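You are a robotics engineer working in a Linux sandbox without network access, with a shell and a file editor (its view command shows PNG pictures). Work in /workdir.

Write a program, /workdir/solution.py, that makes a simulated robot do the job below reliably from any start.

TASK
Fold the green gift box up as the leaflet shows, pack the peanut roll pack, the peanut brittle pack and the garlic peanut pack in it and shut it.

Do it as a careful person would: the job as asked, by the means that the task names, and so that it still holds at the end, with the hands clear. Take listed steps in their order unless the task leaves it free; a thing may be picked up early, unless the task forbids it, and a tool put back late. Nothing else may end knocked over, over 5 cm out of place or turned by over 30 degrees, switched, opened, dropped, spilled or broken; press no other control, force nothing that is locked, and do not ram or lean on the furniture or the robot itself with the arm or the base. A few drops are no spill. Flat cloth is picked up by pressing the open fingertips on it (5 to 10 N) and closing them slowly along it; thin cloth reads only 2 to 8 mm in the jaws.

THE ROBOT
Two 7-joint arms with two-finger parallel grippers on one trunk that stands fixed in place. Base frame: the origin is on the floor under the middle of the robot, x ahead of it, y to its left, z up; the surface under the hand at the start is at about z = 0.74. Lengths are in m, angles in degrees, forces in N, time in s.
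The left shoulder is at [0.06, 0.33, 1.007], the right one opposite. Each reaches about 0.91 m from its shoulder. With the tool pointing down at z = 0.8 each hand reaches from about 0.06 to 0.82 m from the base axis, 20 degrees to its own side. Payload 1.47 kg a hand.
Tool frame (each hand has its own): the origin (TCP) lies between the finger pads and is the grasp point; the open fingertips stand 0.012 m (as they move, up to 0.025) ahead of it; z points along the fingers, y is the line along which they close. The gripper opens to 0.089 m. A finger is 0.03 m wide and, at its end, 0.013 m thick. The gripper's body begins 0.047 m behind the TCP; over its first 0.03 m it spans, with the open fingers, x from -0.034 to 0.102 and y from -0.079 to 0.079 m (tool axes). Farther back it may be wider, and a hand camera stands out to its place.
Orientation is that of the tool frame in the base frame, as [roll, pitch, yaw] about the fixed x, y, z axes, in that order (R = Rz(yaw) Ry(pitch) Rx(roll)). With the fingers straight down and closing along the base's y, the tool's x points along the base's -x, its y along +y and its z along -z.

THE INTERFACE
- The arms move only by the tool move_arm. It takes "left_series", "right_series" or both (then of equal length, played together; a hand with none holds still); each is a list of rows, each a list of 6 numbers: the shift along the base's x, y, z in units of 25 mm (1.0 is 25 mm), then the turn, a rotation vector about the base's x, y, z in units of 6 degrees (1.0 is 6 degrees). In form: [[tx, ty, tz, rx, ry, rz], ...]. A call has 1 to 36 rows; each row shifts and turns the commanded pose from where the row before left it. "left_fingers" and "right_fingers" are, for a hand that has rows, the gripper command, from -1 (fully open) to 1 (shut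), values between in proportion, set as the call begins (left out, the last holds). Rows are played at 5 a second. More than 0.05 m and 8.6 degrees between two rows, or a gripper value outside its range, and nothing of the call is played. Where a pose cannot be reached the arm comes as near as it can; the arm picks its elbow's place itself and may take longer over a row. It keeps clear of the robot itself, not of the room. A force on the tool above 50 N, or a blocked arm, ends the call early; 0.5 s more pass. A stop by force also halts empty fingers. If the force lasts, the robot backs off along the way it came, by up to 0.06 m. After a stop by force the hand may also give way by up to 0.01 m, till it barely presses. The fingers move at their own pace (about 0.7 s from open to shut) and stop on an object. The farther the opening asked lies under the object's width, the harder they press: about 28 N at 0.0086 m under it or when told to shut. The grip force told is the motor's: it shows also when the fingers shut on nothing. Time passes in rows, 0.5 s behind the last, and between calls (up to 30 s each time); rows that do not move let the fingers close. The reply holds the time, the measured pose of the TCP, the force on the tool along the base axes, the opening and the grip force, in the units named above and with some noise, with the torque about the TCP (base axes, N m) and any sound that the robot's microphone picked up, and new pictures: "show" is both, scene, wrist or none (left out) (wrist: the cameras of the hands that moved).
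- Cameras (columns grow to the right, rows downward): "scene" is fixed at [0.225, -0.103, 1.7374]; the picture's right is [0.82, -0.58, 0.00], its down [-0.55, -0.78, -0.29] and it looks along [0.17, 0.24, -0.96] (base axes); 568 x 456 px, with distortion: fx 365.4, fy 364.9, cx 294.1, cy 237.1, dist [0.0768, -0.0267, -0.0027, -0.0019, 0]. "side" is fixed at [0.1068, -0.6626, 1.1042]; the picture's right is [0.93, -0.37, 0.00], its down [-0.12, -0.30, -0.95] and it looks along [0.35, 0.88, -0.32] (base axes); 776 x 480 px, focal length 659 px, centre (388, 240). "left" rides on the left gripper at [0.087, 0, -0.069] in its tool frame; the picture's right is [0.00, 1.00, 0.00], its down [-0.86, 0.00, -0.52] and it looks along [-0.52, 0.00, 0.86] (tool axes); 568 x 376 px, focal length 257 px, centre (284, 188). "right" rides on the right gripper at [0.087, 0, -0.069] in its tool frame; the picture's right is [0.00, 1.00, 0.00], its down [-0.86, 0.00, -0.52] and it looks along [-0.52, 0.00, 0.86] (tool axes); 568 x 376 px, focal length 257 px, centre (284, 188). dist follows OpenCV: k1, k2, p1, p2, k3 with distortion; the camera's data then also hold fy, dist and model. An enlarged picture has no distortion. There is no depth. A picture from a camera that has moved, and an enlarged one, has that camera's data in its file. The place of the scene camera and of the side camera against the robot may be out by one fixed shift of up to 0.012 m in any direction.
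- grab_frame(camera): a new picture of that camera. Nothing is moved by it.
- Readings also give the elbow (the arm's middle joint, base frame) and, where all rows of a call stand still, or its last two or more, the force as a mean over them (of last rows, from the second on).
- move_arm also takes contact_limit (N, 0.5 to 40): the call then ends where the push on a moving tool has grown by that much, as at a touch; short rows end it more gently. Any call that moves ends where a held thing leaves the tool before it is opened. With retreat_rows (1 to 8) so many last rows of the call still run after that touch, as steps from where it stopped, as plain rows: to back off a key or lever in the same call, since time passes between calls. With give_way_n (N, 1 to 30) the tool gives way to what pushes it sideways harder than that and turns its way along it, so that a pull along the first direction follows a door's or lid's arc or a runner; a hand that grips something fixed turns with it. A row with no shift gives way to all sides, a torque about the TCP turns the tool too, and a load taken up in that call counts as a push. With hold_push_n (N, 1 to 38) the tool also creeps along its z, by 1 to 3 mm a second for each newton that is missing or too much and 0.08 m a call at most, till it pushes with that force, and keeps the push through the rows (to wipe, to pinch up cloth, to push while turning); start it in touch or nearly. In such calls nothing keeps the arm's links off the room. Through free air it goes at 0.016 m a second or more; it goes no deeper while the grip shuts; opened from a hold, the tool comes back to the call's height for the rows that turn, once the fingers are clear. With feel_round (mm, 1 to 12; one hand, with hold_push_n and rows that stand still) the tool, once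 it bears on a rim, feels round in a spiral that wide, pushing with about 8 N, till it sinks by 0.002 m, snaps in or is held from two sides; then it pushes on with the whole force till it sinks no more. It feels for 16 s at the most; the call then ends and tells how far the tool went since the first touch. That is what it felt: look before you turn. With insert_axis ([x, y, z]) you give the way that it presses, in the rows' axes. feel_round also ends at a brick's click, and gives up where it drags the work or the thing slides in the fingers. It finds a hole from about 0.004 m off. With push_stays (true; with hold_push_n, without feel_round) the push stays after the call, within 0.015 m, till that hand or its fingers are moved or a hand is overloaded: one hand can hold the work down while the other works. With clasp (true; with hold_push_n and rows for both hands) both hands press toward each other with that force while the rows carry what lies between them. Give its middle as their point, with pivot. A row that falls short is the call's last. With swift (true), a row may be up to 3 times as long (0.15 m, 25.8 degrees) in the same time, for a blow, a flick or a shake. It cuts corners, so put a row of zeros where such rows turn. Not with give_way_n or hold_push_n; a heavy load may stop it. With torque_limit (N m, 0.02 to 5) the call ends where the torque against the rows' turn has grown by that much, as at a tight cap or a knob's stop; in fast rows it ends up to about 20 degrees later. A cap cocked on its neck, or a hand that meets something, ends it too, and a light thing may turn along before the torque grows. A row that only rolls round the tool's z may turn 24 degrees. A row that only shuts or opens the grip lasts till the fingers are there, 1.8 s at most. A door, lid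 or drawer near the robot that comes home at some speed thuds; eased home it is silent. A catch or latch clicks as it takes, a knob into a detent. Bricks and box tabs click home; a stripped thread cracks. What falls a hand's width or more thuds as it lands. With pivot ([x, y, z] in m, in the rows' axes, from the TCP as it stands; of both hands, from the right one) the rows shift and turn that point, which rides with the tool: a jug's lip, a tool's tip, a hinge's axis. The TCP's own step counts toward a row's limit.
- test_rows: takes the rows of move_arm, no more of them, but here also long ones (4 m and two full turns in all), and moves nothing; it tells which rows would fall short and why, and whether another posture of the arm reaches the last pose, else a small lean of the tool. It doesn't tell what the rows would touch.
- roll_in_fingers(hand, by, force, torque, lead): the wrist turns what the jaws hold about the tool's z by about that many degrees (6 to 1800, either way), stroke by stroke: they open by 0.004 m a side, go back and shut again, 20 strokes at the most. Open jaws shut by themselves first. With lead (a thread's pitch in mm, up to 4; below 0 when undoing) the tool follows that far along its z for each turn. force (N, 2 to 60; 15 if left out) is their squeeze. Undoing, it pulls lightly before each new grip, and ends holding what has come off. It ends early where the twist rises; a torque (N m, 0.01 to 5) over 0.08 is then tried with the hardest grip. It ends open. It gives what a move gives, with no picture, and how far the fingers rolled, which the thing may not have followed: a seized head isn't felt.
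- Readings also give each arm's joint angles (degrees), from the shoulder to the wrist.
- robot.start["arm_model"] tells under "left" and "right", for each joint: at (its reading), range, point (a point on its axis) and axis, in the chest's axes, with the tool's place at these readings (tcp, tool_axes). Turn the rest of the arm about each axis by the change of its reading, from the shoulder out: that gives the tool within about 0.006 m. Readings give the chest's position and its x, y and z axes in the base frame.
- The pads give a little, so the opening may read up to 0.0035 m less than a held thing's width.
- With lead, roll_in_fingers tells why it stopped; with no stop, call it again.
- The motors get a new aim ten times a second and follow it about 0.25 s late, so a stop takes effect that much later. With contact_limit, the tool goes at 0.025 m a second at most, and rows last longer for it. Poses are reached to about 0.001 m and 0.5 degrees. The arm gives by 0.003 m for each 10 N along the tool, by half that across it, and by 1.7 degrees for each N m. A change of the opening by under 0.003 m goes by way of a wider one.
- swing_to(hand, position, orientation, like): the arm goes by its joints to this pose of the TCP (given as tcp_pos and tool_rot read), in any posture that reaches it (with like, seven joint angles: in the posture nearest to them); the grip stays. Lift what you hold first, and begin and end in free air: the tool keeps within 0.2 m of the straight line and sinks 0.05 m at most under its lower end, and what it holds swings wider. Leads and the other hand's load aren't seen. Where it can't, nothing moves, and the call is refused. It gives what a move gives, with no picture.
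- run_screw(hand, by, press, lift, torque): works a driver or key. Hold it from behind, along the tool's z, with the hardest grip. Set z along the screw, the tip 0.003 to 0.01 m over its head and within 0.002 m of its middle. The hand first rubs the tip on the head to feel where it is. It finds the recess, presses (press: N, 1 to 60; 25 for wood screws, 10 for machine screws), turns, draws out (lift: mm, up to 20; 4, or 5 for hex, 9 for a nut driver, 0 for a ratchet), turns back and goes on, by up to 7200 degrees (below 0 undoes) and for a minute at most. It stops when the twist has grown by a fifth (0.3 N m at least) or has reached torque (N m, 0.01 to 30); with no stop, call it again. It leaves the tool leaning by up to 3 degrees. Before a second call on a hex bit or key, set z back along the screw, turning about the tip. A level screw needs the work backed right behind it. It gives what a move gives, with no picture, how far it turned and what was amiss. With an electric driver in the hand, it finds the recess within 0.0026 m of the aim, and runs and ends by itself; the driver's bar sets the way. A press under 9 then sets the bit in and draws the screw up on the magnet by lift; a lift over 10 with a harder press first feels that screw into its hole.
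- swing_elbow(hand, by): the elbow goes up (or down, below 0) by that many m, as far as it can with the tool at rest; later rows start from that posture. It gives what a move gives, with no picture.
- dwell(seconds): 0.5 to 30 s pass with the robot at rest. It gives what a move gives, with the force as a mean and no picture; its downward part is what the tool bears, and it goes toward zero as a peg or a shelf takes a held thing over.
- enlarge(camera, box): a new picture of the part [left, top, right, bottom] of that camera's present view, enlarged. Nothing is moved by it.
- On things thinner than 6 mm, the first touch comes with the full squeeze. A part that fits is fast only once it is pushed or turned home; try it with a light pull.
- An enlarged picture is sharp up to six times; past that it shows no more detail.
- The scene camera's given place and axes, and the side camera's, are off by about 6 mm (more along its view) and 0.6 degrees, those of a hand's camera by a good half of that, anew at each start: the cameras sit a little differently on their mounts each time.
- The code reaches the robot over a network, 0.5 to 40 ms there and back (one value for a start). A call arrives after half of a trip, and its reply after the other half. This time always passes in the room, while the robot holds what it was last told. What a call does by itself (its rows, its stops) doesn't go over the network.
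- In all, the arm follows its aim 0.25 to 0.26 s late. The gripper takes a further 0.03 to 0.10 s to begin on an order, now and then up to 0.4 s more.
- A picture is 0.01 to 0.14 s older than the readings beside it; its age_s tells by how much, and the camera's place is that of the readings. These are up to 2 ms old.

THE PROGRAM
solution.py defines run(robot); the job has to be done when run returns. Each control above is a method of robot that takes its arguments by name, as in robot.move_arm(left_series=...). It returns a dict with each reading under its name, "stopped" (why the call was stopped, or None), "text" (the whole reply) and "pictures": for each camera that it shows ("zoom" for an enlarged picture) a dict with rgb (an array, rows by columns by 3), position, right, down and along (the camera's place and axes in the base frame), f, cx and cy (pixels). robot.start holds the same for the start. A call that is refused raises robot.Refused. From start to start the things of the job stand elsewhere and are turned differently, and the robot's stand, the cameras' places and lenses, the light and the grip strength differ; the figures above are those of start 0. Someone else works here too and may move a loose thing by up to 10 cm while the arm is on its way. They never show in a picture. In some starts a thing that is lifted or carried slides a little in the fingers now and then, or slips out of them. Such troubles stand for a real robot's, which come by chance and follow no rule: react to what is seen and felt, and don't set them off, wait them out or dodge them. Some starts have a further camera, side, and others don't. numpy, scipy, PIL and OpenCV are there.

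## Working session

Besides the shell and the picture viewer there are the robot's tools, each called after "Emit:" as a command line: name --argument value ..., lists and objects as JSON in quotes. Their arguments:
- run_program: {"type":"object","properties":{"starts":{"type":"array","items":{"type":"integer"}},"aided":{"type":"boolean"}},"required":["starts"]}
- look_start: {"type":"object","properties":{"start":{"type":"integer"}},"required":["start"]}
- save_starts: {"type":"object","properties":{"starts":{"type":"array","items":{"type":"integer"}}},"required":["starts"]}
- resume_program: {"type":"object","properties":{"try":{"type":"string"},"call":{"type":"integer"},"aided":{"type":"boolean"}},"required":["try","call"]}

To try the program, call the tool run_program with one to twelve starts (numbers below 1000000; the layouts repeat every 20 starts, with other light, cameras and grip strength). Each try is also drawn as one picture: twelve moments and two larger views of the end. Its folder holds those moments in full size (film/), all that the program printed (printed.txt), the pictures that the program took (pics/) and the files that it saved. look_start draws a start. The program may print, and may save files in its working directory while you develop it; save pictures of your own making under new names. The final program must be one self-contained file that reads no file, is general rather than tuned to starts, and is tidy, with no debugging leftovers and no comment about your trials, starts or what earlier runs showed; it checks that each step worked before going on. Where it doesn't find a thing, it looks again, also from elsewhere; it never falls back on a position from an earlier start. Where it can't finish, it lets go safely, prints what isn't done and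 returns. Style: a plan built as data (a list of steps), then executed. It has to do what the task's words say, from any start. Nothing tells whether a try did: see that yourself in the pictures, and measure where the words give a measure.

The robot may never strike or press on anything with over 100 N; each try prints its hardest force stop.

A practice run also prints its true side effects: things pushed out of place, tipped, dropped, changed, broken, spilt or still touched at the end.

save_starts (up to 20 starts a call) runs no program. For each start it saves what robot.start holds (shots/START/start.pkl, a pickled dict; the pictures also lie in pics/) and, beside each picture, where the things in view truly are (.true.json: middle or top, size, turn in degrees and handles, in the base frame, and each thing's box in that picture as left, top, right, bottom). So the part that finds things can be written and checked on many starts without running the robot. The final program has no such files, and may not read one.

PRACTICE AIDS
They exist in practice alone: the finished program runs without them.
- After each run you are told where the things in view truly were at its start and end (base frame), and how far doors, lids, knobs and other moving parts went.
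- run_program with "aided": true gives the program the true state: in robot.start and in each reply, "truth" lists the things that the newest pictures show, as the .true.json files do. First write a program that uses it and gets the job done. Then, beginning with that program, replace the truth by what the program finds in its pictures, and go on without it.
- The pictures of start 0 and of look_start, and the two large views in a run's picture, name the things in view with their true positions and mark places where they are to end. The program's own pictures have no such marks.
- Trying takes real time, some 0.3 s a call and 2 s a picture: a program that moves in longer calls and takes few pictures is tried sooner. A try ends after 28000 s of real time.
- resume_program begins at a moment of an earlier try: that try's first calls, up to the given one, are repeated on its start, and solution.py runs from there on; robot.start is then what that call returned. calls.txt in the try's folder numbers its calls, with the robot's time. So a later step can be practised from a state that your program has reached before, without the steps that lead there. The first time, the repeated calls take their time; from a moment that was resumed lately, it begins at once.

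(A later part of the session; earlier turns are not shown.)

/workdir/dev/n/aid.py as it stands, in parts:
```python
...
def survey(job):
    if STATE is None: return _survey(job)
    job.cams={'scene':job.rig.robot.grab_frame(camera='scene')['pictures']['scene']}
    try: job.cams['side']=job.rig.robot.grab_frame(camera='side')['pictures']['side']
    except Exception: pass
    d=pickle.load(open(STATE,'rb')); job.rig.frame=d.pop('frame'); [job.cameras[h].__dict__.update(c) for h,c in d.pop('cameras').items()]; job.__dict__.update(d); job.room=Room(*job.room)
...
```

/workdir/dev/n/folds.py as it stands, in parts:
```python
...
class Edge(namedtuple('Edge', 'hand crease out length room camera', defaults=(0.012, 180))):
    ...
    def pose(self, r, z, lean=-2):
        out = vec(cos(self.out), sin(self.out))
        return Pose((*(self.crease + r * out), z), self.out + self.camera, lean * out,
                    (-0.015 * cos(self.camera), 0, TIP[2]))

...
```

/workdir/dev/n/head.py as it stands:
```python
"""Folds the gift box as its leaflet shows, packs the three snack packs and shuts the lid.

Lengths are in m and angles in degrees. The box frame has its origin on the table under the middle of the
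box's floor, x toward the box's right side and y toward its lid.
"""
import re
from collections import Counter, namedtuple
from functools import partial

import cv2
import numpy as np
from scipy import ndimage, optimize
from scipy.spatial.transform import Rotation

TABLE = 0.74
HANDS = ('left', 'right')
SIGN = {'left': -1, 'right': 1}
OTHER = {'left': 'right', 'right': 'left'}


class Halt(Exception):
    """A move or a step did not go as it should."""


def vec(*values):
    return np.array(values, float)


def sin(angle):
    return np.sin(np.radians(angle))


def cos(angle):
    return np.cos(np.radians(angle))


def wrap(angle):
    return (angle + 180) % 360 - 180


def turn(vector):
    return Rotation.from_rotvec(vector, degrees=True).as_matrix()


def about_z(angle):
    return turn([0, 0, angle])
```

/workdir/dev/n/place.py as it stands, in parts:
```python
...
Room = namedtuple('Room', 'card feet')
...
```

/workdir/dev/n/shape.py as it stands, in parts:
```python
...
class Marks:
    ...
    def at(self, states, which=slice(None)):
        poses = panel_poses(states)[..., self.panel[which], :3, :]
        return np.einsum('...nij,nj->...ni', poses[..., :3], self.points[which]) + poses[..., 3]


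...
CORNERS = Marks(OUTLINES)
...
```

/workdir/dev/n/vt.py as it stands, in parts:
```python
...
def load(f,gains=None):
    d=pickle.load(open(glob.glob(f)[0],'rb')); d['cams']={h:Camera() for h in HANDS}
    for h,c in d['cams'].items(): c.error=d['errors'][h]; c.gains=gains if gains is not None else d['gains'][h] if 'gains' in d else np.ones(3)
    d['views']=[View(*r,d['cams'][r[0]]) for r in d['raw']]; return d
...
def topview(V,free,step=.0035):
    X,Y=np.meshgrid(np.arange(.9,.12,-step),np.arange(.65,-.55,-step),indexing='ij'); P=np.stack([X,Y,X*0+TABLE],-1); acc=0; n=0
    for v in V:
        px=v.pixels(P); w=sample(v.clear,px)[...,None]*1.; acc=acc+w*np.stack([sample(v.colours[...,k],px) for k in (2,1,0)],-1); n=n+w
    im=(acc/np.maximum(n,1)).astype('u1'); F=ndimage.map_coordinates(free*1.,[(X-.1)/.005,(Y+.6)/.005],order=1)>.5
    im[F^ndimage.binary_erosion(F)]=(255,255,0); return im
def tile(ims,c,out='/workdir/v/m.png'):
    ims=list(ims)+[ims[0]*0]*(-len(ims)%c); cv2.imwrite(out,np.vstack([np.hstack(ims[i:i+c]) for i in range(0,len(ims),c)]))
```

```bash
cd /workdir; cat > dev/lg.sh <<'E'
#!/bin/bash
# lg.sh run from to [all]
awk -v a=$2 -v b=$3 -v all=$4 '{n=$2+0} n>=a && n<=b && (all!="" || $1==">" || $1=="!!" || $1=="#")' /workdir/runs/$1/log.txt | sed -E 's/\(the readings are.*//; s/; the commanded pose.*//; s/ real=[0-9]+//; s/\[\(.*//; s/ +/ /g; s/\[ /[/g; s/\. / /g; s/\.\]/]/g; s/the //g; s/to a handy place //; s/stopped in row/row/' | cut -c1-190
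E
chmod +x dev/lg.sh; dev/lg.sh 059_start1 100 260; echo; dev/lg.sh 059_start13 20 260; echo;  dev/lg.sh 059_start3 100 180; sed -n 124,143p runs/059_start8/calls.txt | cut -c1-200
```

```text
 !! 104 row 4 (right hand): held thing left tool
 > 112 look q0.63 [440 134 -34] moved [0.1 4.9] -1 F77 B64 T13 LW-4 | E[0.2 0.4] -0 L=8 T=7 LW=0 
# 112 crease back wall t=253
 !! 121 row 4 (right hand): held thing left tool
 > 128 look q0.75 [440 132 -33] moved [0.9 -2.5] 1 F70 B77 L6 T13 | E[0.3 1 ] -0 T=6 
# 128 move box for sides t=296
 > 140 look q0.80 [525 192 -90] moved [-2.2 4.9] -0 F68 B71 L11 RI4 | E[-0.2 3.9] -0 T=6 
# 140 fold left ears in t=321
 > 159 look q0.79 [539 156 -96] moved [36.4 14.2] -6 F70 B68 L6 T6 LFE29 LBE80 RI7 | E[0.1 2 ] 0 
# 159 move box for sides t=374
 > 172 look q0.97 [523 189 -90] moved [0.7 2.7] -0 F69 B67 L7 T6 LFE28 LBE80 RI6 | E[-0.3 1.7] -0 
# 172 fold left ears in t=395
 > 188 look q0.96 [537 152 -94] moved [37 14.5] -4 F68 B68 L6 T6 LFE32 LBE80 RI6 | E[-0.4 1.9] 0 
# 188 move box for sides t=436
 > 201 look q0.98 [521 191 -90] moved [-1.4 1.3] -0 F68 B67 L8 T5 LFE32 LBE80 | E[-0.4 1.3] -0 
# 201 fold left ears in t=458
 > 217 look q0.96 [531 188 -96] moved [3.8 9.6] -6 F59 B67 L8 T5 LFE73 LBE81 | E[-0.7 0.8] -0 LFE=90 
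# 217 move box for sides t=499
 > 230 look q0.95 [530 179 -85] moved [0.8 0.1] -0 F59 B67 L8 T5 LFE73 LBE80 | E[-0.1 1.2] -0 LFE=90 
# 230 fold right ears in t=522
 !! 239 row 13 (left hand): held thing left tool
 > 248 look q0.80 [544 225 -71] moved [-44.5 18 ] 14 F71 B65 L6 T9 LFE73 LBE80 RFE72 RBE79 | E[-0.9 0.7] 0 LFE=89 RFE=26 
# 248 stand left inner wall up t=567

 > 32 look q0.99 [353 21 -80] moved [-0.7 2.7] -0 | E[-1.4 -1.2] 1 
# 32 move box for long walls t=65
 !! 39 row 3 (right hand): force on tool passed its limit at 50 N 
 > 51 look q0.99 [352 21 -80] moved [-0.1 -0.1] -0 | E[-1.5 -1.3] 1 
# 51 raise front wall t=103
 > 73 look q0.84 [351 21 -81] moved [-0.3 -1.7] -0 F77 | E[-1.3 0 ] 0 
# 73 stand tuck flap up t=155
 > 95 look q0.82 [355 23 -80] moved [-0.7 4.6] 1 F77 T60 | E[-0.9 -0.7] 0 
# 95 raise back wall t=205
 !! 110 row 4 (right hand): held thing left tool
 > 118 look q0.79 [360 23 -80] moved [0.7 4.3] -0 F74 B70 L-6 T7 LO7 LI-12 RO-4 RI9 | E[-1.3 2.8] 0 B=64 L=1 RO=0 
# 118 move box for sides t=258
 !! 128 right hand out of reach, approached as far as arm can: row 3 (row 3: joint 6, 7 at its end (1 is at shoulder); short by 0.011 m and 3.0 degrees)
 > 132 look q0.81 [513 149 -95] moved [0.9 2.9] -0 F70 B66 L-7 T-13 LO5 LI-10 RO-4 RI10 RW-4 | E[-1.1 2.7] -0 B=59 L=1 T=7 LO=0 RW=0 
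# 132 fold left ears in t=288
 > 151 look q0.94 [520 110 -105] moved [37.6 11 ] -9 F71 B57 T7 LFE27 LBE79 LI-4 | E[-1.1 -1.2] 0 
# 151 move box for sides t=341
 > 164 look q0.81 [520 160 -90] moved [-0.1 0.5] -0 F72 B56 T7 LFE27 LBE79 | E[-1.1 -0.5] -0 
# 164 fold left ears in t=364
 > 180 look q0.97 [533 123 -94] moved [37 12.5] -4 F68 B57 T6 LFE32 LBE79 | E[-1 -1.3] -0 
# 180 fold left ears in t=409
 > 196 look q0.94 [542 84 -104] moved [37.9 11.9] -9 F71 B57 T7 LFE32 LBE79 | E[-0 -1.3] 0 
# 196 move box for sides t=449
 > 209 look q0.88 [519 159 -90] moved [0.7 -1.4] 0 F70 B57 T7 LFE32 LBE79 | E[-0.3 -0.4] 0 
# 209 fold left ears in t=472
 > 225 look q0.97 [525 158 -94] moved [1.1 6.4] -4 F60 B57 T6 LFE73 LBE78 | E[-0.2 -1 ] -0 LFE=89 
# 225 fold right ears in t=515
 !! 234 row 15 (left hand): held thing left tool
 > 243 look q0.91 [550 174 -73] moved [-17.2 23.7] 21 F75 B55 T7 LFE76 LBE78 RFE69 RBE77 | E[-1 -0.8] -0 LFE=89 RFE=6 
# 243 move box for sides t=560
 > 256 look q0.81 [509 161 -95] moved [-0.7 -0.7] 0 F76 B55 T6 LFE76 LBE78 RFE73 RBE76 | E[-0.7 -0.7] 0 LFE=89 RFE=6 
# 256 stand left inner wall up t=582

 > 111 look q0.97 [449 133 -39] moved [-0.3 5.6] -0 F77 B65 T9 LW7 RBE-6 | E[1.5 1.2] -0 LW=0 
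# 111 crease back wall t=246
 !! 120 row 5 (right hand): held thing left tool
 > 127 look q0.95 [447 131 -38] moved [-0.3 -2.3] 1 F78 B77 T10 | E[1.5 1.6] -0 T=6 
# 127 move box for sides t=291
 > 139 look q0.77 [513 162 -95] moved [-2 2.5] -0 F77 B71 T6 | E[0.1 1.6] -0 
# 139 fold left ears in t=317
 > 158 look q0.85 [519 160 -100] moved [0.8 6.3] -5 F68 B64 T-16 LFE73 LBE80 LW6 RW4 | E[-0.7 1.7] -0 T=6 LFE=88 LW=0 RW=0 
# 158 fold right ears in t=369
 !! 169 row 5 (left hand): held thing left tool
 > 176 look q0.90 [528 161 -94] moved [-2.3 8.9] 6 F60 B63 T-10 LFE73 LBE80 RBE79 | E[-0.3 2 ] -0 T=6 LFE=88 
# 176 stand left inner wall up t=415
124 290.6 s swing_to
125 295.6 s swing_to
126 297.5 s move_arm
127 299.6 s move_arm
128 301.6 s move_arm
129 303.0 s move_arm
130 304.6 s move_arm
131 309.7 s move_arm
132 312.8 s move_arm
133 315.2 s move_arm
134 320.5 s move_arm
135 323.2 s move_arm
136 324.8 s move_arm
137 327.1 s move_arm
138 329.2 s move_arm
139 331.6 s move_arm
140 336.3 s swing_to
141 338.5 s swing_to
142 338.6 s grab_frame
143 338.6 s grab_frame
```

```bash
cd /workdir; ls runs | tail -22 | tr '\n' ' '; grep -n -A28 "^def ear_pose" runs/056_start8/solution.py | head -40; grep -i "ear" runs/04[5-9]_*/printed.txt runs/05[0-6]_*/printed.txt | cut -c1-220 | head -20
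```

```text
054_start8 055_start8 056_start8 057_start8 058_start0 058_start1 058_start10 058_start11 058_start13 058_start15 058_start16 058_start3 058_start4 058_start6 058_start7 058_start9 059_start1 059_start13 059_start17 059_start2 059_start3 059_start8 519:def ear_pose(hand, end, wall, angle):
520-    """The finger against the ear of the back (end = 1) or front (end = -1) wall."""
521-    s = SIGN[hand]
522-    along, inward = vec(0, end * cos(wall), sin(wall)), vec(0, -end * sin(wall), cos(wall))
523-    point = vec(s * 0.091, end * 0.0535, 0) + 0.008 * along + 0.037 * (cos(angle) * vec(s, 0, 0) + sin(angle) * inward)
524-    az, lean = -90 - 25 * s, (s * 45, np.interp(angle, [30, 100, 130], [15, 0, -10])) if end > 0 else (s * 30, -4)
525-    point[2] = 0.002 + 0.002 * sin(angle) - np.min(TIP_CORNERS @ attitude(az, lean)[2])
526-    return touching(point, sin(angle) * vec(s, 0, 0) - cos(angle) * inward, az, lean)
527-
528-
529-def fold_ears(job, hand):
530-    rig, s = job.rig, SIGN[hand]
531-    press_down(rig, OTHER[hand], on_floor(OTHER[hand]), 0.05, {hand: sided(hand, (0.2, 0.03, 0.13), -115, (30, 0))})
532-    for end, wall in ((1, 'back'), (-1, 'front')):
533-        name = f'{hand} {wall} ear'
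534-        if job.box[name] >= EAR_IN:
535-            continue
536-        pose = partial(ear_pose, hand, end, job.box[wall] + 4)
537-        outside = shifted(pose(0), s * 0.006, end * 0.022, 0.002)
538-        rig.move({hand: [backed(outside, 0.085), backed(outside, 0.03)]}, trim=True)
539-        rig.move({hand: [outside] + [pose(a) for a in (0, 15, 30, 45, 60, 80, 100, 115, 130, 140, 150)]}, step=0.01)
540-        rig.move({hand: [pose(a) for a in (135, 120, 100, 80, 60)] + [backed(pose(60), 0.09)]}, step=0.015)
541-        job.box[name] = 73
542-    let_up(rig, OTHER[hand])
543-
544-
545-def lift_flap(job, hand):
546-    """Stands the inner wall of a side up as a handle for the outer wall."""
547-    stop = SIDE_FOOT if hand == 'right' and job.box['left outer'] > 20 else FLAP_EDGE[OTHER[hand]]
runs/045_start19/printed.txt: > 132 left ears back=65 front=68 LBE=74 LFE=78 tuck=6 | off -0.7 0.4 yaw 0.1 | F [0 0 0] [0 0 0]
runs/045_start19/printed.txt: > 150 right ears back=63 front=68 LBE=74 LFE=78 RBE=74 RFE=78 tuck=6 | off -0.4 1.5 yaw 0.6 | F [0 0 0] [1 0 1]
runs/046_start17/printed.txt: > 175 left ears back=66 front=72 LBE=74 LFE=75 tuck=6 | off 1.0 -0.4 yaw -0.1 | F [ 0 -1  0] [ 0 -1  0]
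runs/046_start17/printed.txt:  HALT right ears stopped in row 6 (right hand): the force on the tool passed its limit at 51 N (the readings are from after the stop); the commanded pose is now the measured one [-27.   3.  
runs/046_start17/printed.txt: > 192 right ears back=65 front=72 LBE=74 LFE=75 RBE=76 tuck=6 | off 2.5 5.0 yaw -0.3 | F [0 0 0] [-1  0  0]
runs/046_start17/printed.txt:  HALT right ears stopped in row 8 (right hand): the force on the tool passed its limit at 50 N (the readings are from after the stop); the commanded pose is now the measured one [-26.   2.  
runs/046_start17/printed.txt: > 205 right ears back=64 front=72 LBE=74 LFE=75 RBE=76 tuck=6 | off -0.1 0.8 yaw 0.3 | F [1 0 0] [ 1  1 -1]
runs/046_start17/printed.txt:  HALT right ears stopped in row 7 (right hand): the force on the tool passed its limit at 64 N (the readings are from after the stop); the commanded pose is now the measured one [-29.   5.  
runs/046_start17/printed.txt: > 218 right ears back=65 front=72 LBE=74 LFE=75 RBE=76 tuck=6 | off 0.1 0.7 yaw -0.2 | F [-1  0  0] [0 1 0]
runs/046_start17/printed.txt:GIVE UP right ears 218
runs/046_start5/printed.txt:  HALT left ears a pose is out of reach [-207.  -83.   95.] [27.  4.  5.] [0. 1. 1.] [ 1. -2. 12.] [-141.   98.   82.  166.  -68.   60. -152.] [-100.  -47.  130.  105.   71.   54. -108.]
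runs/046_start5/printed.txt: > 134 left ears back=71 front=74 LBE=73 lid=7 tuck=6 | off -0.3 3.9 yaw -0.2 | F [ 0 -1  0] [0 0 0]
runs/046_start5/printed.txt:  HALT left ears a pose is out of reach [-208.  -85.  100.] [27.  3.  5.] [0. 1. 0.] [ 2. -2. 11.] [-140.   91.   85.  167.  -63.   54. -154.] [ -4.  45.  45. 109. -24.  30. -50.]
runs/046_start5/printed.txt: > 148 left ears back=71 front=74 LBE=73 lid=7 tuck=6 | off 0.1 1.5 yaw 0.3 | F [ 1 -1  0] [0 0 0]
runs/046_start5/printed.txt:  HALT left ears a pose is out of reach [-208.  -82.  102.] [26.  3.  5.] [-1. -1. -0.] [ 2. -3. 12.] [-138.   84.   88.  167.  -58.   48. -156.] [ -2.  45.  44. 109. -21.  30. -53.]
runs/046_start5/printed.txt: > 162 left ears back=71 front=74 LBE=73 lid=7 tuck=6 | off 0.2 1.4 yaw 0.2 | F [-1  0  0] [0 0 0]
runs/046_start5/printed.txt:GIVE UP left ears 162
runs/046_start8/printed.txt: > 147 left ears back=65 LBE=74 LFE=77 tuck=4 | off -0.2 2.2 yaw -1.0 | F [0 0 0] [0 0 0]
runs/046_start8/printed.txt: > 165 right ears back=65 LBE=74 LFE=77 RBE=75 RFE=76 tuck=4 | off -0.3 0.8 yaw 1.0 | F [ 0  0 -1] [ 0  1 -1]
runs/047_start19/printed.txt: > 147 left ears back=67 front=72 LBE=75 LFE=75 tuck=6 | off -0.5 -0.3 yaw -0.1 | F [-2  0  1] [0 0 0]
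```

View /workdir/runs/059_start13/film.png

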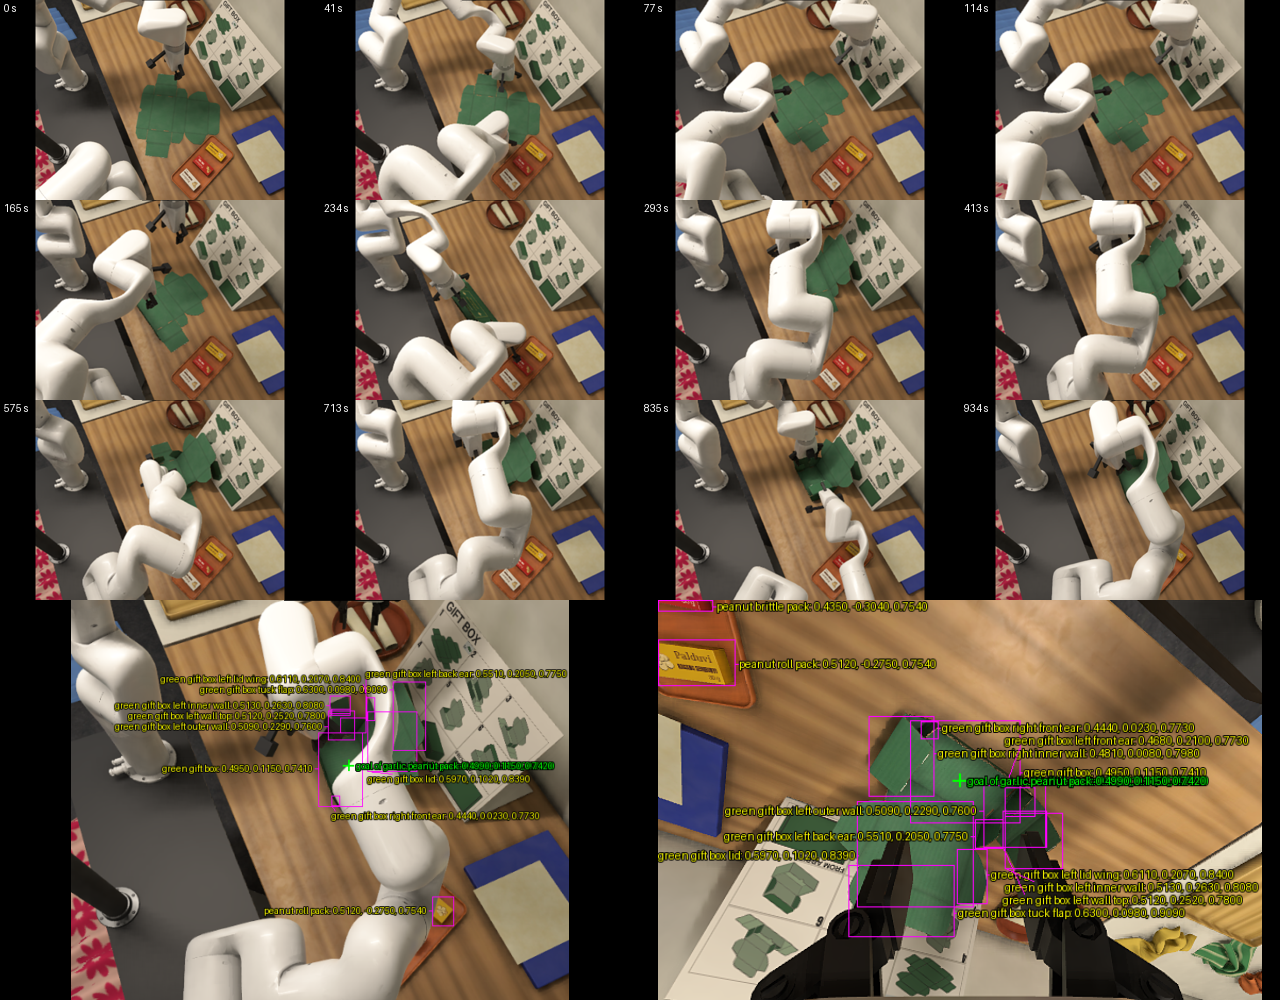

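```bash
cd /workdir; for r in 045_start19 047_start19 048_start8; do grep -A10 "^def ear_pose" runs/$r/solution.py | tail -8; echo ---; done;  grep -i " ears" runs/04[7-9]_*/printed.txt | cut -c1-170 | head; grep -n "^TIP_CORNERS" -A2 runs/048_start8/solution.py; grep -A8 "^def touching" runs/048_start8/solution.py;  grep -A16 "^def fold_ears" runs/048_start8/solution.py
```

```text
    along, inward = vec(0, end * cos(wall), sin(wall)), vec(0, -end * sin(wall), cos(wall))
    point = vec(s * 0.091, end * 0.0535, 0) + 0.008 * along + 0.037 * (cos(angle) * vec(s, 0, 0) + sin(angle) * inward)
    point[2] = 0.0105 + 0.002 * sin(angle)
    lean = end * np.interp(angle, [30, 100, 130], [15, 0, -10 if end > 0 else 0])
    return touching(point, sin(angle) * vec(s, 0, 0) - cos(angle) * inward, -90, (s * 45, lean))


def fold_ears(job, hand):
---
    along, inward = vec(0, end * cos(wall), sin(wall)), vec(0, -end * sin(wall), cos(wall))
    point = vec(s * 0.091, end * 0.0535, 0) + 0.008 * along + 0.037 * (cos(angle) * vec(s, 0, 0) + sin(angle) * inward)
    point[2] = 0.0105 + 0.002 * sin(angle)
    lean = (s * 45, np.interp(angle, [30, 100, 130], [15, 0, -10])) if end > 0 else (s * 30, -4)
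    return touching(point, sin(angle) * vec(s, 0, 0) - cos(angle) * inward, -90, lean)


def fold_ears(job, hand):
---
    along, inward = vec(0, end * cos(wall), sin(wall)), vec(0, -end * sin(wall), cos(wall))
    point = vec(s * 0.091, end * 0.0535, 0) + 0.008 * along + 0.037 * (cos(angle) * vec(s, 0, 0) + sin(angle) * inward)
    point[2] = 0.0105 + 0.002 * sin(angle)
    lean = (s * 45, np.interp(angle, [30, 100, 130], [15, 0, -10])) if end > 0 else (s * 30, -4)
    return touching(point, sin(angle) * vec(s, 0, 0) - cos(angle) * inward, -90, lean)


def fold_ears(job, hand):
---
runs/047_start19/printed.txt: > 147 left ears back=67 front=72 LBE=75 LFE=75 tuck=6 | off -0.5 -0.3 yaw -0.1 | F [-2  0  1] [0 0 0]
runs/047_start19/printed.txt: > 164 right ears back=64 front=70 LBE=75 LFE=75 RBE=75 RFE=76 tuck=6 | off 0.0 0.0 yaw 0.0 | F [0 0 0] [0 0 0]
runs/047_start5/printed.txt: > 150 left ears back=66 front=71 LBE=73 LFE=74 tuck=6 | off 0.1 0.1 yaw -0.4 | F [0 0 0] [0 1 0]
runs/047_start5/printed.txt: > 167 right ears back=65 front=70 LBE=73 LFE=74 RBE=75 RFE=76 tuck=6 | off 0.3 0.9 yaw 0.5 | F [ 0  0 -1] [-1  0  0]
runs/047_start8/printed.txt: > 150 left ears back=66 front=72 LBE=74 LFE=75 tuck=6 | off -0.4 0.3 yaw 0.2 | F [0 0 0] [0 0 0]
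runs/047_start8/printed.txt: > 168 right ears back=64 front=71 LBE=74 LFE=75 RBE=75 RFE=76 tuck=6 | off 0.2 0.5 yaw -0.1 | F [ 0 -1 -1] [-1  0 -1]
runs/048_start19/printed.txt:  HALT left ears a pose is out of reach [-195.  100.   76.] [26.  3.  5.] [0. 0. 0.] [2. 0. 8.] [ -48.  105.  136.   44.  -89.  126. -176.] [
runs/048_start19/printed.txt: > 144 left ears back=70 front=75 tuck=6 | off -0.3 0.6 yaw -0.4 | F [0 0 0] [0 0 0]
runs/048_start19/printed.txt:  HALT left ears a pose is out of reach [-192.  100.   78.] [27.  3.  5.] [ 1. -0.  0.] [ 1. -2.  7.] [ -48.  104.  135.   43.  -88.  126. -1
runs/048_start19/printed.txt: > 159 left ears back=70 front=75 tuck=6 | off 0.2 0.1 yaw 0.3 | F [0 0 0] [-1  1  0]
62:TIP_CORNERS = np.array([(x, y, z) for x in (-0.015, 0.015)
63-                        for y, z in ((-0.0075, 0), (0.0075, 0), (-0.013, -0.0044), (0.013, -0.0044))])
64-
def touching(point, normal, az, lean):
    """The shut fingertips against a card whose middle plane goes through the point."""
    normal = np.asarray(normal, float)
    ahead = np.max(TIP_CORNERS @ attitude(az, lean).T @ -normal)
    return Pose(np.asarray(point) + normal * (ahead + 0.00075), az, lean)


def shifted(pose, *shift):
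    return pose._replace(point=np.add(pose.point, shift))
def fold_ears(job, hand):
    rig, s = job.rig, SIGN[hand]
    press_down(rig, OTHER[hand], on_floor(OTHER[hand]), 0.05, {hand: sided(hand, (0.2, 0.03, 0.13), lean=(30, 0))})
    for end, wall in ((1, 'back'), (-1, 'front')):
        name = f'{hand} {wall} ear'
        if job.box[name] >= EAR_IN:
            continue
        pose = partial(ear_pose, hand, end, job.box[wall] + 4)
        outside = shifted(pose(0), s * 0.006, end * 0.022, 0.002)
        rig.move({hand: [backed(outside, 0.085), backed(outside, 0.03)]}, trim=True)
        rig.move({hand: [outside] + [pose(a) for a in (0, 15, 30, 45, 60, 80, 100, 115, 130, 140, 150)]}, step=0.01)
        rig.move({hand: [pose(a) for a in (135, 120, 100, 80, 60)] + [backed(pose(60), 0.09)]}, step=0.015)
        job.box[name] = 73
    let_up(rig, OTHER[hand])


def lift_flap(job, hand):
```

```bash
cd /workdir; dev/lg.sh 059_start17 14 106 all | grep -v "^ >"; echo; dev/lg.sh 059_start2 14 100 all| grep -v "^ >"; echo; dev/lg.sh 059_start13 32 45 all;  echo; dev/lg.sh 059_start3 303 345 all; echo; dev/lg.sh 059_start1 514 604 all
```

```text
# 15 move box for long walls t=29
 !! 19 left hand out of reach, approached as far as arm can: row 5 (row 5: arm would meet other arm; short by 0.01 m and 0.0 degrees)
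  19 halt [0 0 -1] [1 -1 1] [28 292 46] [29 -137 35] 0.0 0.0 [-49 59 68 95 -60 68 -134] [-72 -45 135 94 38 58 38]
# 28 move box for long walls t=55
 !! 32 left hand out of reach, approached as far as arm can: row 5 (row 5: arm would meet other arm; short by 0.01 m and 0.0 degrees)
  32 halt [0 0 0] [0 0 1] [27 294 47] [27 -137 36] 0.0 0.0 [-49 59 68 95 -60 68 -134] [-78 -42 144 94 31 55 42]
# 41 move box for long walls t=82
 !! 45 left hand out of reach, approached as far as arm can: row 5 (row 5: arm would meet other arm; short by 0.01 m and 0.0 degrees)
  45 halt [0 0 0] [0 0 0] [29 295 47] [28 -137 35] 0.1 0.0 [-49 59 68 94 -60 68 -134] [-74 -45 137 94 37 58 38]
# 54 move box for long walls t=109
 !! 62 right hand out of reach, approached as far as arm can: row 14 (row 14: arm is stretched; short by 0.01 m and 2.0 degrees)
  62 halt [-8 -4 0] [8 3 4] [-119 46 1] [158 187 1] 0.1 0.0 [-39 2 24 155 -7 25 -58] [-128 -80 144 25 33 79 -88]
# 75 raise front wall t=150
 !! 88 right hand out of reach, approached as far as arm can: row 2 (row 2: arm would meet other arm; short by 0.008 m and 1.0 degrees)
  88 halt [0 2 5] [1 0 0] [25 282 1] [28 -135 48] 0.1 0.0 [-44 54 56 99 -55 56 -136] [-83 -39 150 94 23 54 49]
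# 106 raise front wall t=212

# 15 move box for long walls t=28
 !! 18 left hand out of reach, approached as far as arm can: row 7 (row 7: arm would meet other arm; short by 0.021 m and 0.0 degrees) | right hand out of reach, approached as far as arm can
 !! 19 left hand out of reach, approached as far as arm can: row 4 (row 4: arm would meet other arm; short by 0.02 m and 0.0 degrees)
  19 halt [0 0 -1] [0 0 0] [24 285 86] [31 -136 67] 0.0 0.1 [-38 63 73 81 -62 77 -148] [-98 -44 163 77 16 62 66]
# 28 move box for long walls t=56
 !! 31 left hand out of reach, approached as far as arm can: row 7 (row 7: arm would meet other arm; short by 0.025 m and 0.0 degrees) | right hand out of reach, approached as far as arm can
 !! 32 left hand out of reach, approached as far as arm can: row 1 (row 1: arm would meet other arm; short by 0.021 m and 0.0 degrees) | right hand out of reach, approached as far as arm can
  32 halt [0 0 0] [0 0 0] [18 274 174] [33 -136 169] 0.0 0.0 [-39 57 78 78 -56 85 -150] [-81 -47 130 68 37 81 58]
# 41 move box for long walls t=81
 !! 49 right hand out of reach, approached as far as arm can: row 18 (row 18: arm is stretched; short by 0.005 m and 2.0 degrees)
  49 halt [-10 -4 8] [7 4 4] [-62 -15 1] [146 216 0] 0.0 0.2 [-23 2 18 155 -7 24 -44] [-133 -82 148 21 30 80 -96]
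# 62 move box for long walls t=125
 !! 72 right hand out of reach, approached as far as arm can: row 18 (row 18: arm is stretched; short by 0.005 m and 2.0 degrees)
  72 halt [-9 -6 5] [5 5 2] [-60 -16 1] [143 220 1] 0.0 0.0 [-22 2 17 155 -6 25 -45] [-132 -81 148 23 29 79 -97]
# 87 raise front wall t=178
 !! 90 left hand out of reach, approached as far as arm can: row 7 (row 7: arm would meet other arm; short by 0.029 m and 0.0 degrees) | right hand out of reach, approached as far as arm can
 !! 91 right hand out of reach, approached as far as arm can: row 1 (row 1: arm would meet other arm; short by 0.026 m and 0.0 degrees)
  91 halt [0 -1 0] [0 0 0] [17 274 160] [43 -134 190] 0.0 0.1 [-40 62 83 80 -62 87 -149] [-81 -45 131 67 34 82 60]
# 100 raise front wall t=204

 > 32 look q0.99 [353 21 -80] moved [-0.7 2.7] -0 | E[-1.4 -1.2] 1 
# 32 move box for long walls t=65
 !! 39 row 3 (right hand): force on tool passed its limit at 50 N 
  39 halt [0 1 0] [0 0 1] [29 290 0] [27 -135 0] 0.1 0.2 [-5 60 48 78 -49 61 -119] [2 6 57 154 -8 25 57]

 > 303 look q0.90 [505 102 -90] moved [-1.4 3.7] 1 F84 B86 L-6 T11 LFE75 LBE83 LO56 LI24 | E[-0.5 2.3] 0 L=-2 T=6 LO=51 RW=0 
# 303 move box for left tabs t=667
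 > 316 look q0.90 [500 19 -85] moved [0.6 0.4] -0 F85 B85 L-5 T12 LFE75 LO52 LI29 | E[0.8 2.4] -0 L=-1 T=6 
# 316 roll left inner wall over till its tabs click t=690
  322 stood [-1 0 -1] [0 0 0] [-102 0 41] [91 -12 30] 0.0 6.5
  322 upright [-1 0 -1] [0 0 0] [-102 0 41] [91 -12 30] 0.0 6.5
  323 atop [1 0 0] [1 -1 1] [-87 -1 80] [91 -12 30] 0.0 6.5
  324 over [0 0 0] [-1 1 -1] [-74 27 30] [90 -12 30] 45.1 6.9
 !! 327 row 4 (left hand): held thing left tool
  328 pinched [0 -1 1] [1 0 0] [-91 27 29] [91 -12 30] 7.3 6.4
  330 press [-5 -4 22] [1 -2 0] [-90 27 18] [91 -13 30] 8.0 6.9
  331 press [-10 -8 38] [1 0 1] [-90 27 18] [91 -13 30] 8.0 6.9
  332 press [-11 -8 40] [1 0 1] [-90 27 18] [91 -13 30] 8.0 6.9
  332 pressed [-11 -8 40] [1 0 1] [-90 27 18] [91 -13 30] 8.0 6.9
 > 342 look q0.92 [501 20 -85] moved [-0.1 0.3] -0 F85 B85 T10 LFE75 LO52 LT45 LI66 | E[0.6 1.7] -0 T=6 LI=73 
# 342 roll left inner wall over till its tabs click t=743

 > 514 look q0.93 [491 111 -80] moved [-0 0] -0 F85 B85 T7 | E[-0.4 0.9] 0 
# 514 fold right lid wing t=1048
  522 wing [-1 0 7] [1 0 0] [-29 62 150] [60 32 118] 2.1 0.0
 > 530 look q0.91 [492 111 -80] moved [0.1 0.9] -0 F86 B85 LW-5 RW90 | E[-1.4 1 ] -0 LW=-1 
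# 530 fold left lid wing t=1095
  539 wing [0 -1 0] [2 0 8] [-61 30 117] [30 60 150] 0.0 2.7
 > 548 look q0.90 [492 111 -80] moved [-0.6 0.4] -0 F85 B85 LW91 RW91 | E[-2 1.4] -0 LW=87 
# 548 fold tuck flap t=1150
 !! 553 left hand out of reach, approached as far as arm can: row 15 (row 15: arm would meet other arm; short by 0.006 m and 4.0 degrees)
  553 halt [1 0 3] [1 0 0] [-39 113 145] [91 -20 33] 2.2 6.9 [102 49 -82 146 -16 -21 161] [-20 48 68 120 -82 51 -94]
 > 564 look q0.91 [491 113 -80] moved [-2.1 -0.4] 0 F85 B85 L-8 T28 LW91 RW90 | E[-1.9 1.6] 0 LW=87 
# 564 fold tuck flap t=1180
  570 tuck turned [0 4 4] [1 -4 0] [-42 123 114] [91 -20 34] 2.0 6.7
 > 577 look q0.88 [491 114 -80] moved [-0.7 -0.4] 0 F86 B88 L-19 T66 LW90 RW90 | E[-1.6 1 ] 0 T=74 
# 577 shut lid t=1203
  582 lid caught [0 0 2] [-1 1 0] [-21 84 149] [92 -20 33] 28.3 6.6
  586 lid free [-1 0 1] [0 0 0] [-20 22 143] [190 -45 149] 39.7 30.0
  587 lid [2 -1 1] [0 -1 0] [-20 -5 115] [191 -44 149] 39.9 30.0
  588 lid [0 0 2] [-1 0 0] [-21 -12 99] [191 -44 149] 40.0 30.0
  589 lid [1 0 2] [0 0 0] [-20 -20 79] [191 -44 149] 40.0 30.0
  590 lid [1 1 1] [0 0 1] [-20 -23 74] [191 -44 149] 40.9 30.0
  595 home [0 0 2] [-1 0 0] [-20 -60 56] [191 -44 149] 74.3 30.0
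  597 let go [0 1 -1] [-1 0 0] [-19 -60 95] [191 -44 149] 73.8 30.0
 > 604 look q0.83 [472 113 -80] moved [-2.8 -18.5] -0 F85 B91 L57 T54 LW91 RW88 | E[-1 1.2] 0 L=54 T=59 
# 604 fold tuck flap t=1272
```

View /workdir/runs/059_start1/film.png

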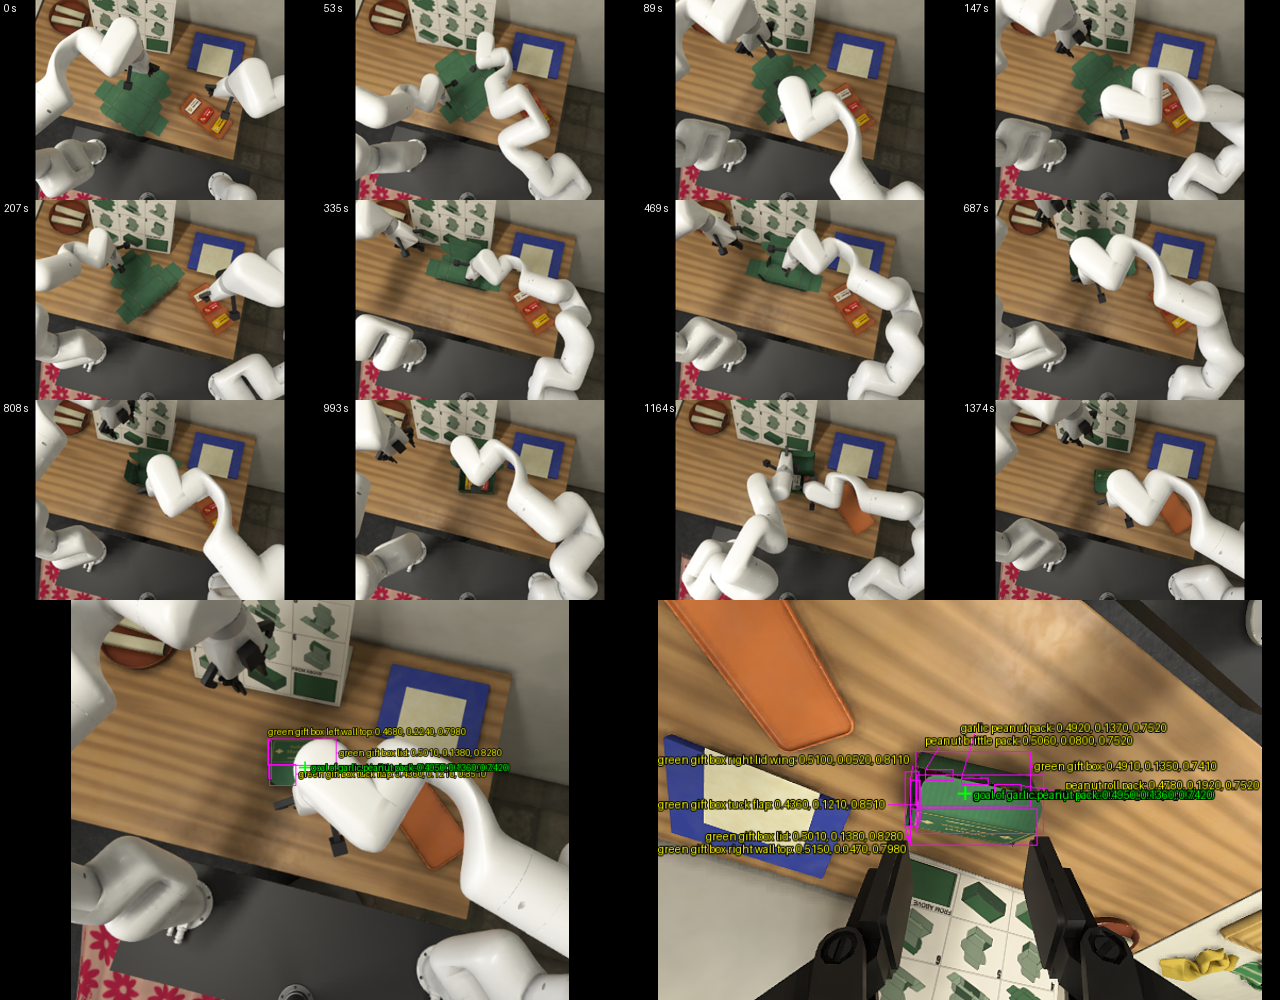

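```bash
cd /workdir; grep "  pack " runs/059_start1/log.txt | cut -c1-150; cat > /tmp/a.py <<'E'
import pickle,glob,numpy as np
for s in (1,8,2,13):
  last=None
  for f in sorted(glob.glob(f'runs/059_start{s}/k*.pk2')):
    d=pickle.load(open(f,'rb')); T=d['truth']
    if s==1 and last is None: print(list(d['older'].keys())[19:])
    t=T.get('snack tray')
    if t and (last is None or np.hypot(*np.subtract(t['centre'],last)[:2])>.003): print(s,f.split('/')[-1],t['centre'],t['yaw'],np.round(d['seen'][:3],3)); last=t['centre']
E
python3 /tmp/a.py; grep -rl "gb goods" runs/*/printed.txt | head -3; grep -il goods shots/1/pics/*.json | head -3
```

```text
   pack 431 roll [ 372.  -264.4] 139 m0.96 h0.02 ([0.372, -0.265, 0.754], -41.0, 0)
   pack 435 roll [ 371.1 -264.1] 139 m0.96 h0.02 ([0.372, -0.265, 0.754], -41.0, 0)
   pack 457 brittle [ 429.7 -203.3] 136 m0.93 h0.02 ([0.428, -0.205, 0.754], -44.0, 0)
   pack 461 brittle [ 427.3 -203.6] 135 m0.98 h0.02 ([0.428, -0.205, 0.754], -44.0, 0)
   pack 494 garlic [ 487.  -142.3] 135 m0.86 h0.02 ([0.484, -0.145, 0.754], -47.0, 0)
   pack 497 garlic [ 484.5 -144.8] 133 m0.98 h0.02 ([0.484, -0.145, 0.754], -47.0, 0)
['right top', 'right front ear', 'front']
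['right top', 'right front ear', 'front', 'tuck', 'gift box leaflet']
['right top', 'right front ear', 'front', 'tuck', 'gift box leaflet']
['right top', 'right front ear', 'front', 'tuck', 'gift box leaflet']
['right top', 'right front ear', 'front', 'tuck', 'gift box leaflet']
['right top', 'right front ear', 'front', 'tuck', 'gift box leaflet']
['right top', 'right front ear', 'front', 'tuck', 'gift box leaflet']
['right top', 'right front ear', 'front', 'tuck', 'gift box leaflet']
['right top', 'right front ear', 'front', 'tuck', 'gift box leaflet']
['right top', 'right front ear', 'front', 'tuck', 'gift box leaflet']
['right top', 'right front ear', 'front', 'tuck', 'gift box leaflet']
['right top', 'right front ear', 'front', 'tuck', 'gift box leaflet']
['right top', 'right front ear', 'front', 'tuck', 'gift box leaflet']
['right top', 'right front ear', 'front', 'tuck', 'gift box leaflet']
['right top', 'right front ear', 'front', 'tuck', 'gift box leaflet']
['right top', 'right front ear', 'front', 'tuck', 'gift box leaflet']
['right top', 'right front ear', 'front', 'tuck', 'gift box leaflet']
['right top', 'right front ear', 'front', 'tuck', 'gift box leaflet']
['right top', 'right front ear', 'front', 'tuck', 'gift box leaflet']
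['right top', 'right front ear', 'front', 'tuck', 'gift box leaflet']
['right top', 'right front ear', 'front', 'tuck', 'gift box leaflet']
['right top', 'right front ear', 'front', 'tuck', 'gift box leaflet']
['right top', 'right front ear', 'front', 'tuck', 'gift box leaflet']
['right top', 'right front ear', 'front', 'tuck', 'gift box leaflet']
['right top', 'right front ear', 'front', 'tuck', 'gift box leaflet']
1 k431_pack_roll.pk2 [0.428, -0.205, 0.746] -43.0 [  0.491   0.11  -79.84 ]
8 k367_pack_roll.pk2 [0.57, -0.339, 0.746] 148.0 [ 4.7500e-01  3.9000e-02 -8.5082e+01]
```

```bash
cd /workdir; cat > /tmp/a.py <<'E'
import pickle,glob,numpy as np
np.set_printoptions(suppress=True)
for s in (1,8,2,17):
  last={}
  for f in sorted(glob.glob(f'runs/059_start{s}/k*.pk2'))[:22]:
    d=pickle.load(open(f,'rb')); T=d['older']
    for k,t in T.items():
      if k.endswith('pack') and (k not in last or np.hypot(*np.subtract(t['centre'],last[k])[:2])>.003):
        if k in last: print(s,f.split('/')[-1],k[:12],last[k][:2],t['centre'][:2],np.round(d['seen'][:3],3))
        last[k]=t['centre']
E
python3 /tmp/a.py | head -20; dev/lg.sh 059_start1 1 70; cat > /tmp/b.py <<'E'
exec(open('dev/n/vt.py').read())
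ims=[]
for s in (1,8,2,17,13,3):
    d=load(f'runs/059_start{s}/k*survey.pk2'); room=Room(*d['room']); im=topview(d['views'],room.feet>0)
    def px(P): return np.c_[(.65-P[:,1])/.0035,(.9-P[:,0])/.0035]
    fs=sorted(glob.glob(f'runs/059_start{s}/k*moveboxto.pk2'))[:2]
    for f,c in zip(fs,((0,0,255),(255,0,255))):
        st=pickle.load(open(f,'rb'))['state']
        for poly in np.split(px(CORNERS.at(st)),CORNERS.breaks): cv2.polylines(im,[np.round(poly).astype('i4')],True,c,1)
    cv2.putText(im,str(s),(5,20),0,.7,(255,255,255),2); ims.append(im)
tile(ims,3)
E
python3 /tmp/b.py
```

```text
1 k029_moveboxto.pk2 peanut roll  [0.349, -0.26] [0.372, -0.265] [   0.328    0.212 -108.943]
1 k029_moveboxto.pk2 peanut britt [0.381, -0.184] [0.428, -0.205] [   0.328    0.212 -108.943]
1 k029_moveboxto.pk2 garlic peanu [0.414, -0.109] [0.484, -0.145] [   0.328    0.212 -108.943]
8 k143_foldleftears.pk2 peanut roll  [0.61, -0.249] [0.613, -0.268] [  0.545   0.061 -89.157]
8 k143_foldleftears.pk2 peanut britt [0.569, -0.32] [0.57, -0.338] [  0.545   0.061 -89.157]
8 k143_foldleftears.pk2 garlic peanu [0.527, -0.391] [0.526, -0.407] [  0.545   0.061 -89.157]
2 k062_moveboxto.pk2 peanut roll  [0.55, -0.041] [0.57, -0.058] [  0.407   0.303 -94.455]
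2 k062_moveboxto.pk2 peanut britt [0.492, -0.099] [0.505, -0.108] [  0.407   0.303 -94.455]
2 k062_moveboxto.pk2 garlic peanu [0.433, -0.156] [0.44, -0.158] [  0.407   0.303 -94.455]
17 k075_moveboxto.pk2 garlic peanu [0.471, 0.003] [0.467, 0.001] [  0.363   0.29  -78.303]
# 15 move box for long walls t=29
 !! 25 right hand out of reach, approached as far as arm can: row 12 (row 12: arm is stretched; short by 0.011 m and 0.0 degrees)
 > 29 look q0.99 [440 111 -35] moved [0.1 0.7] -0 | E[0.1 0.7] -0 
# 29 move box for long walls t=63
 > 45 look q0.99 [432 122 -35] moved [0.9 2.5] 0 | E[-0.1 0.6] -1 
# 45 raise front wall t=96
 > 68 look q0.91 [433 123 -35] moved [-0.2 1.3] -0 F77 | E[0.2 1 ] 0 
# 68 stand tuck flap up t=147
```

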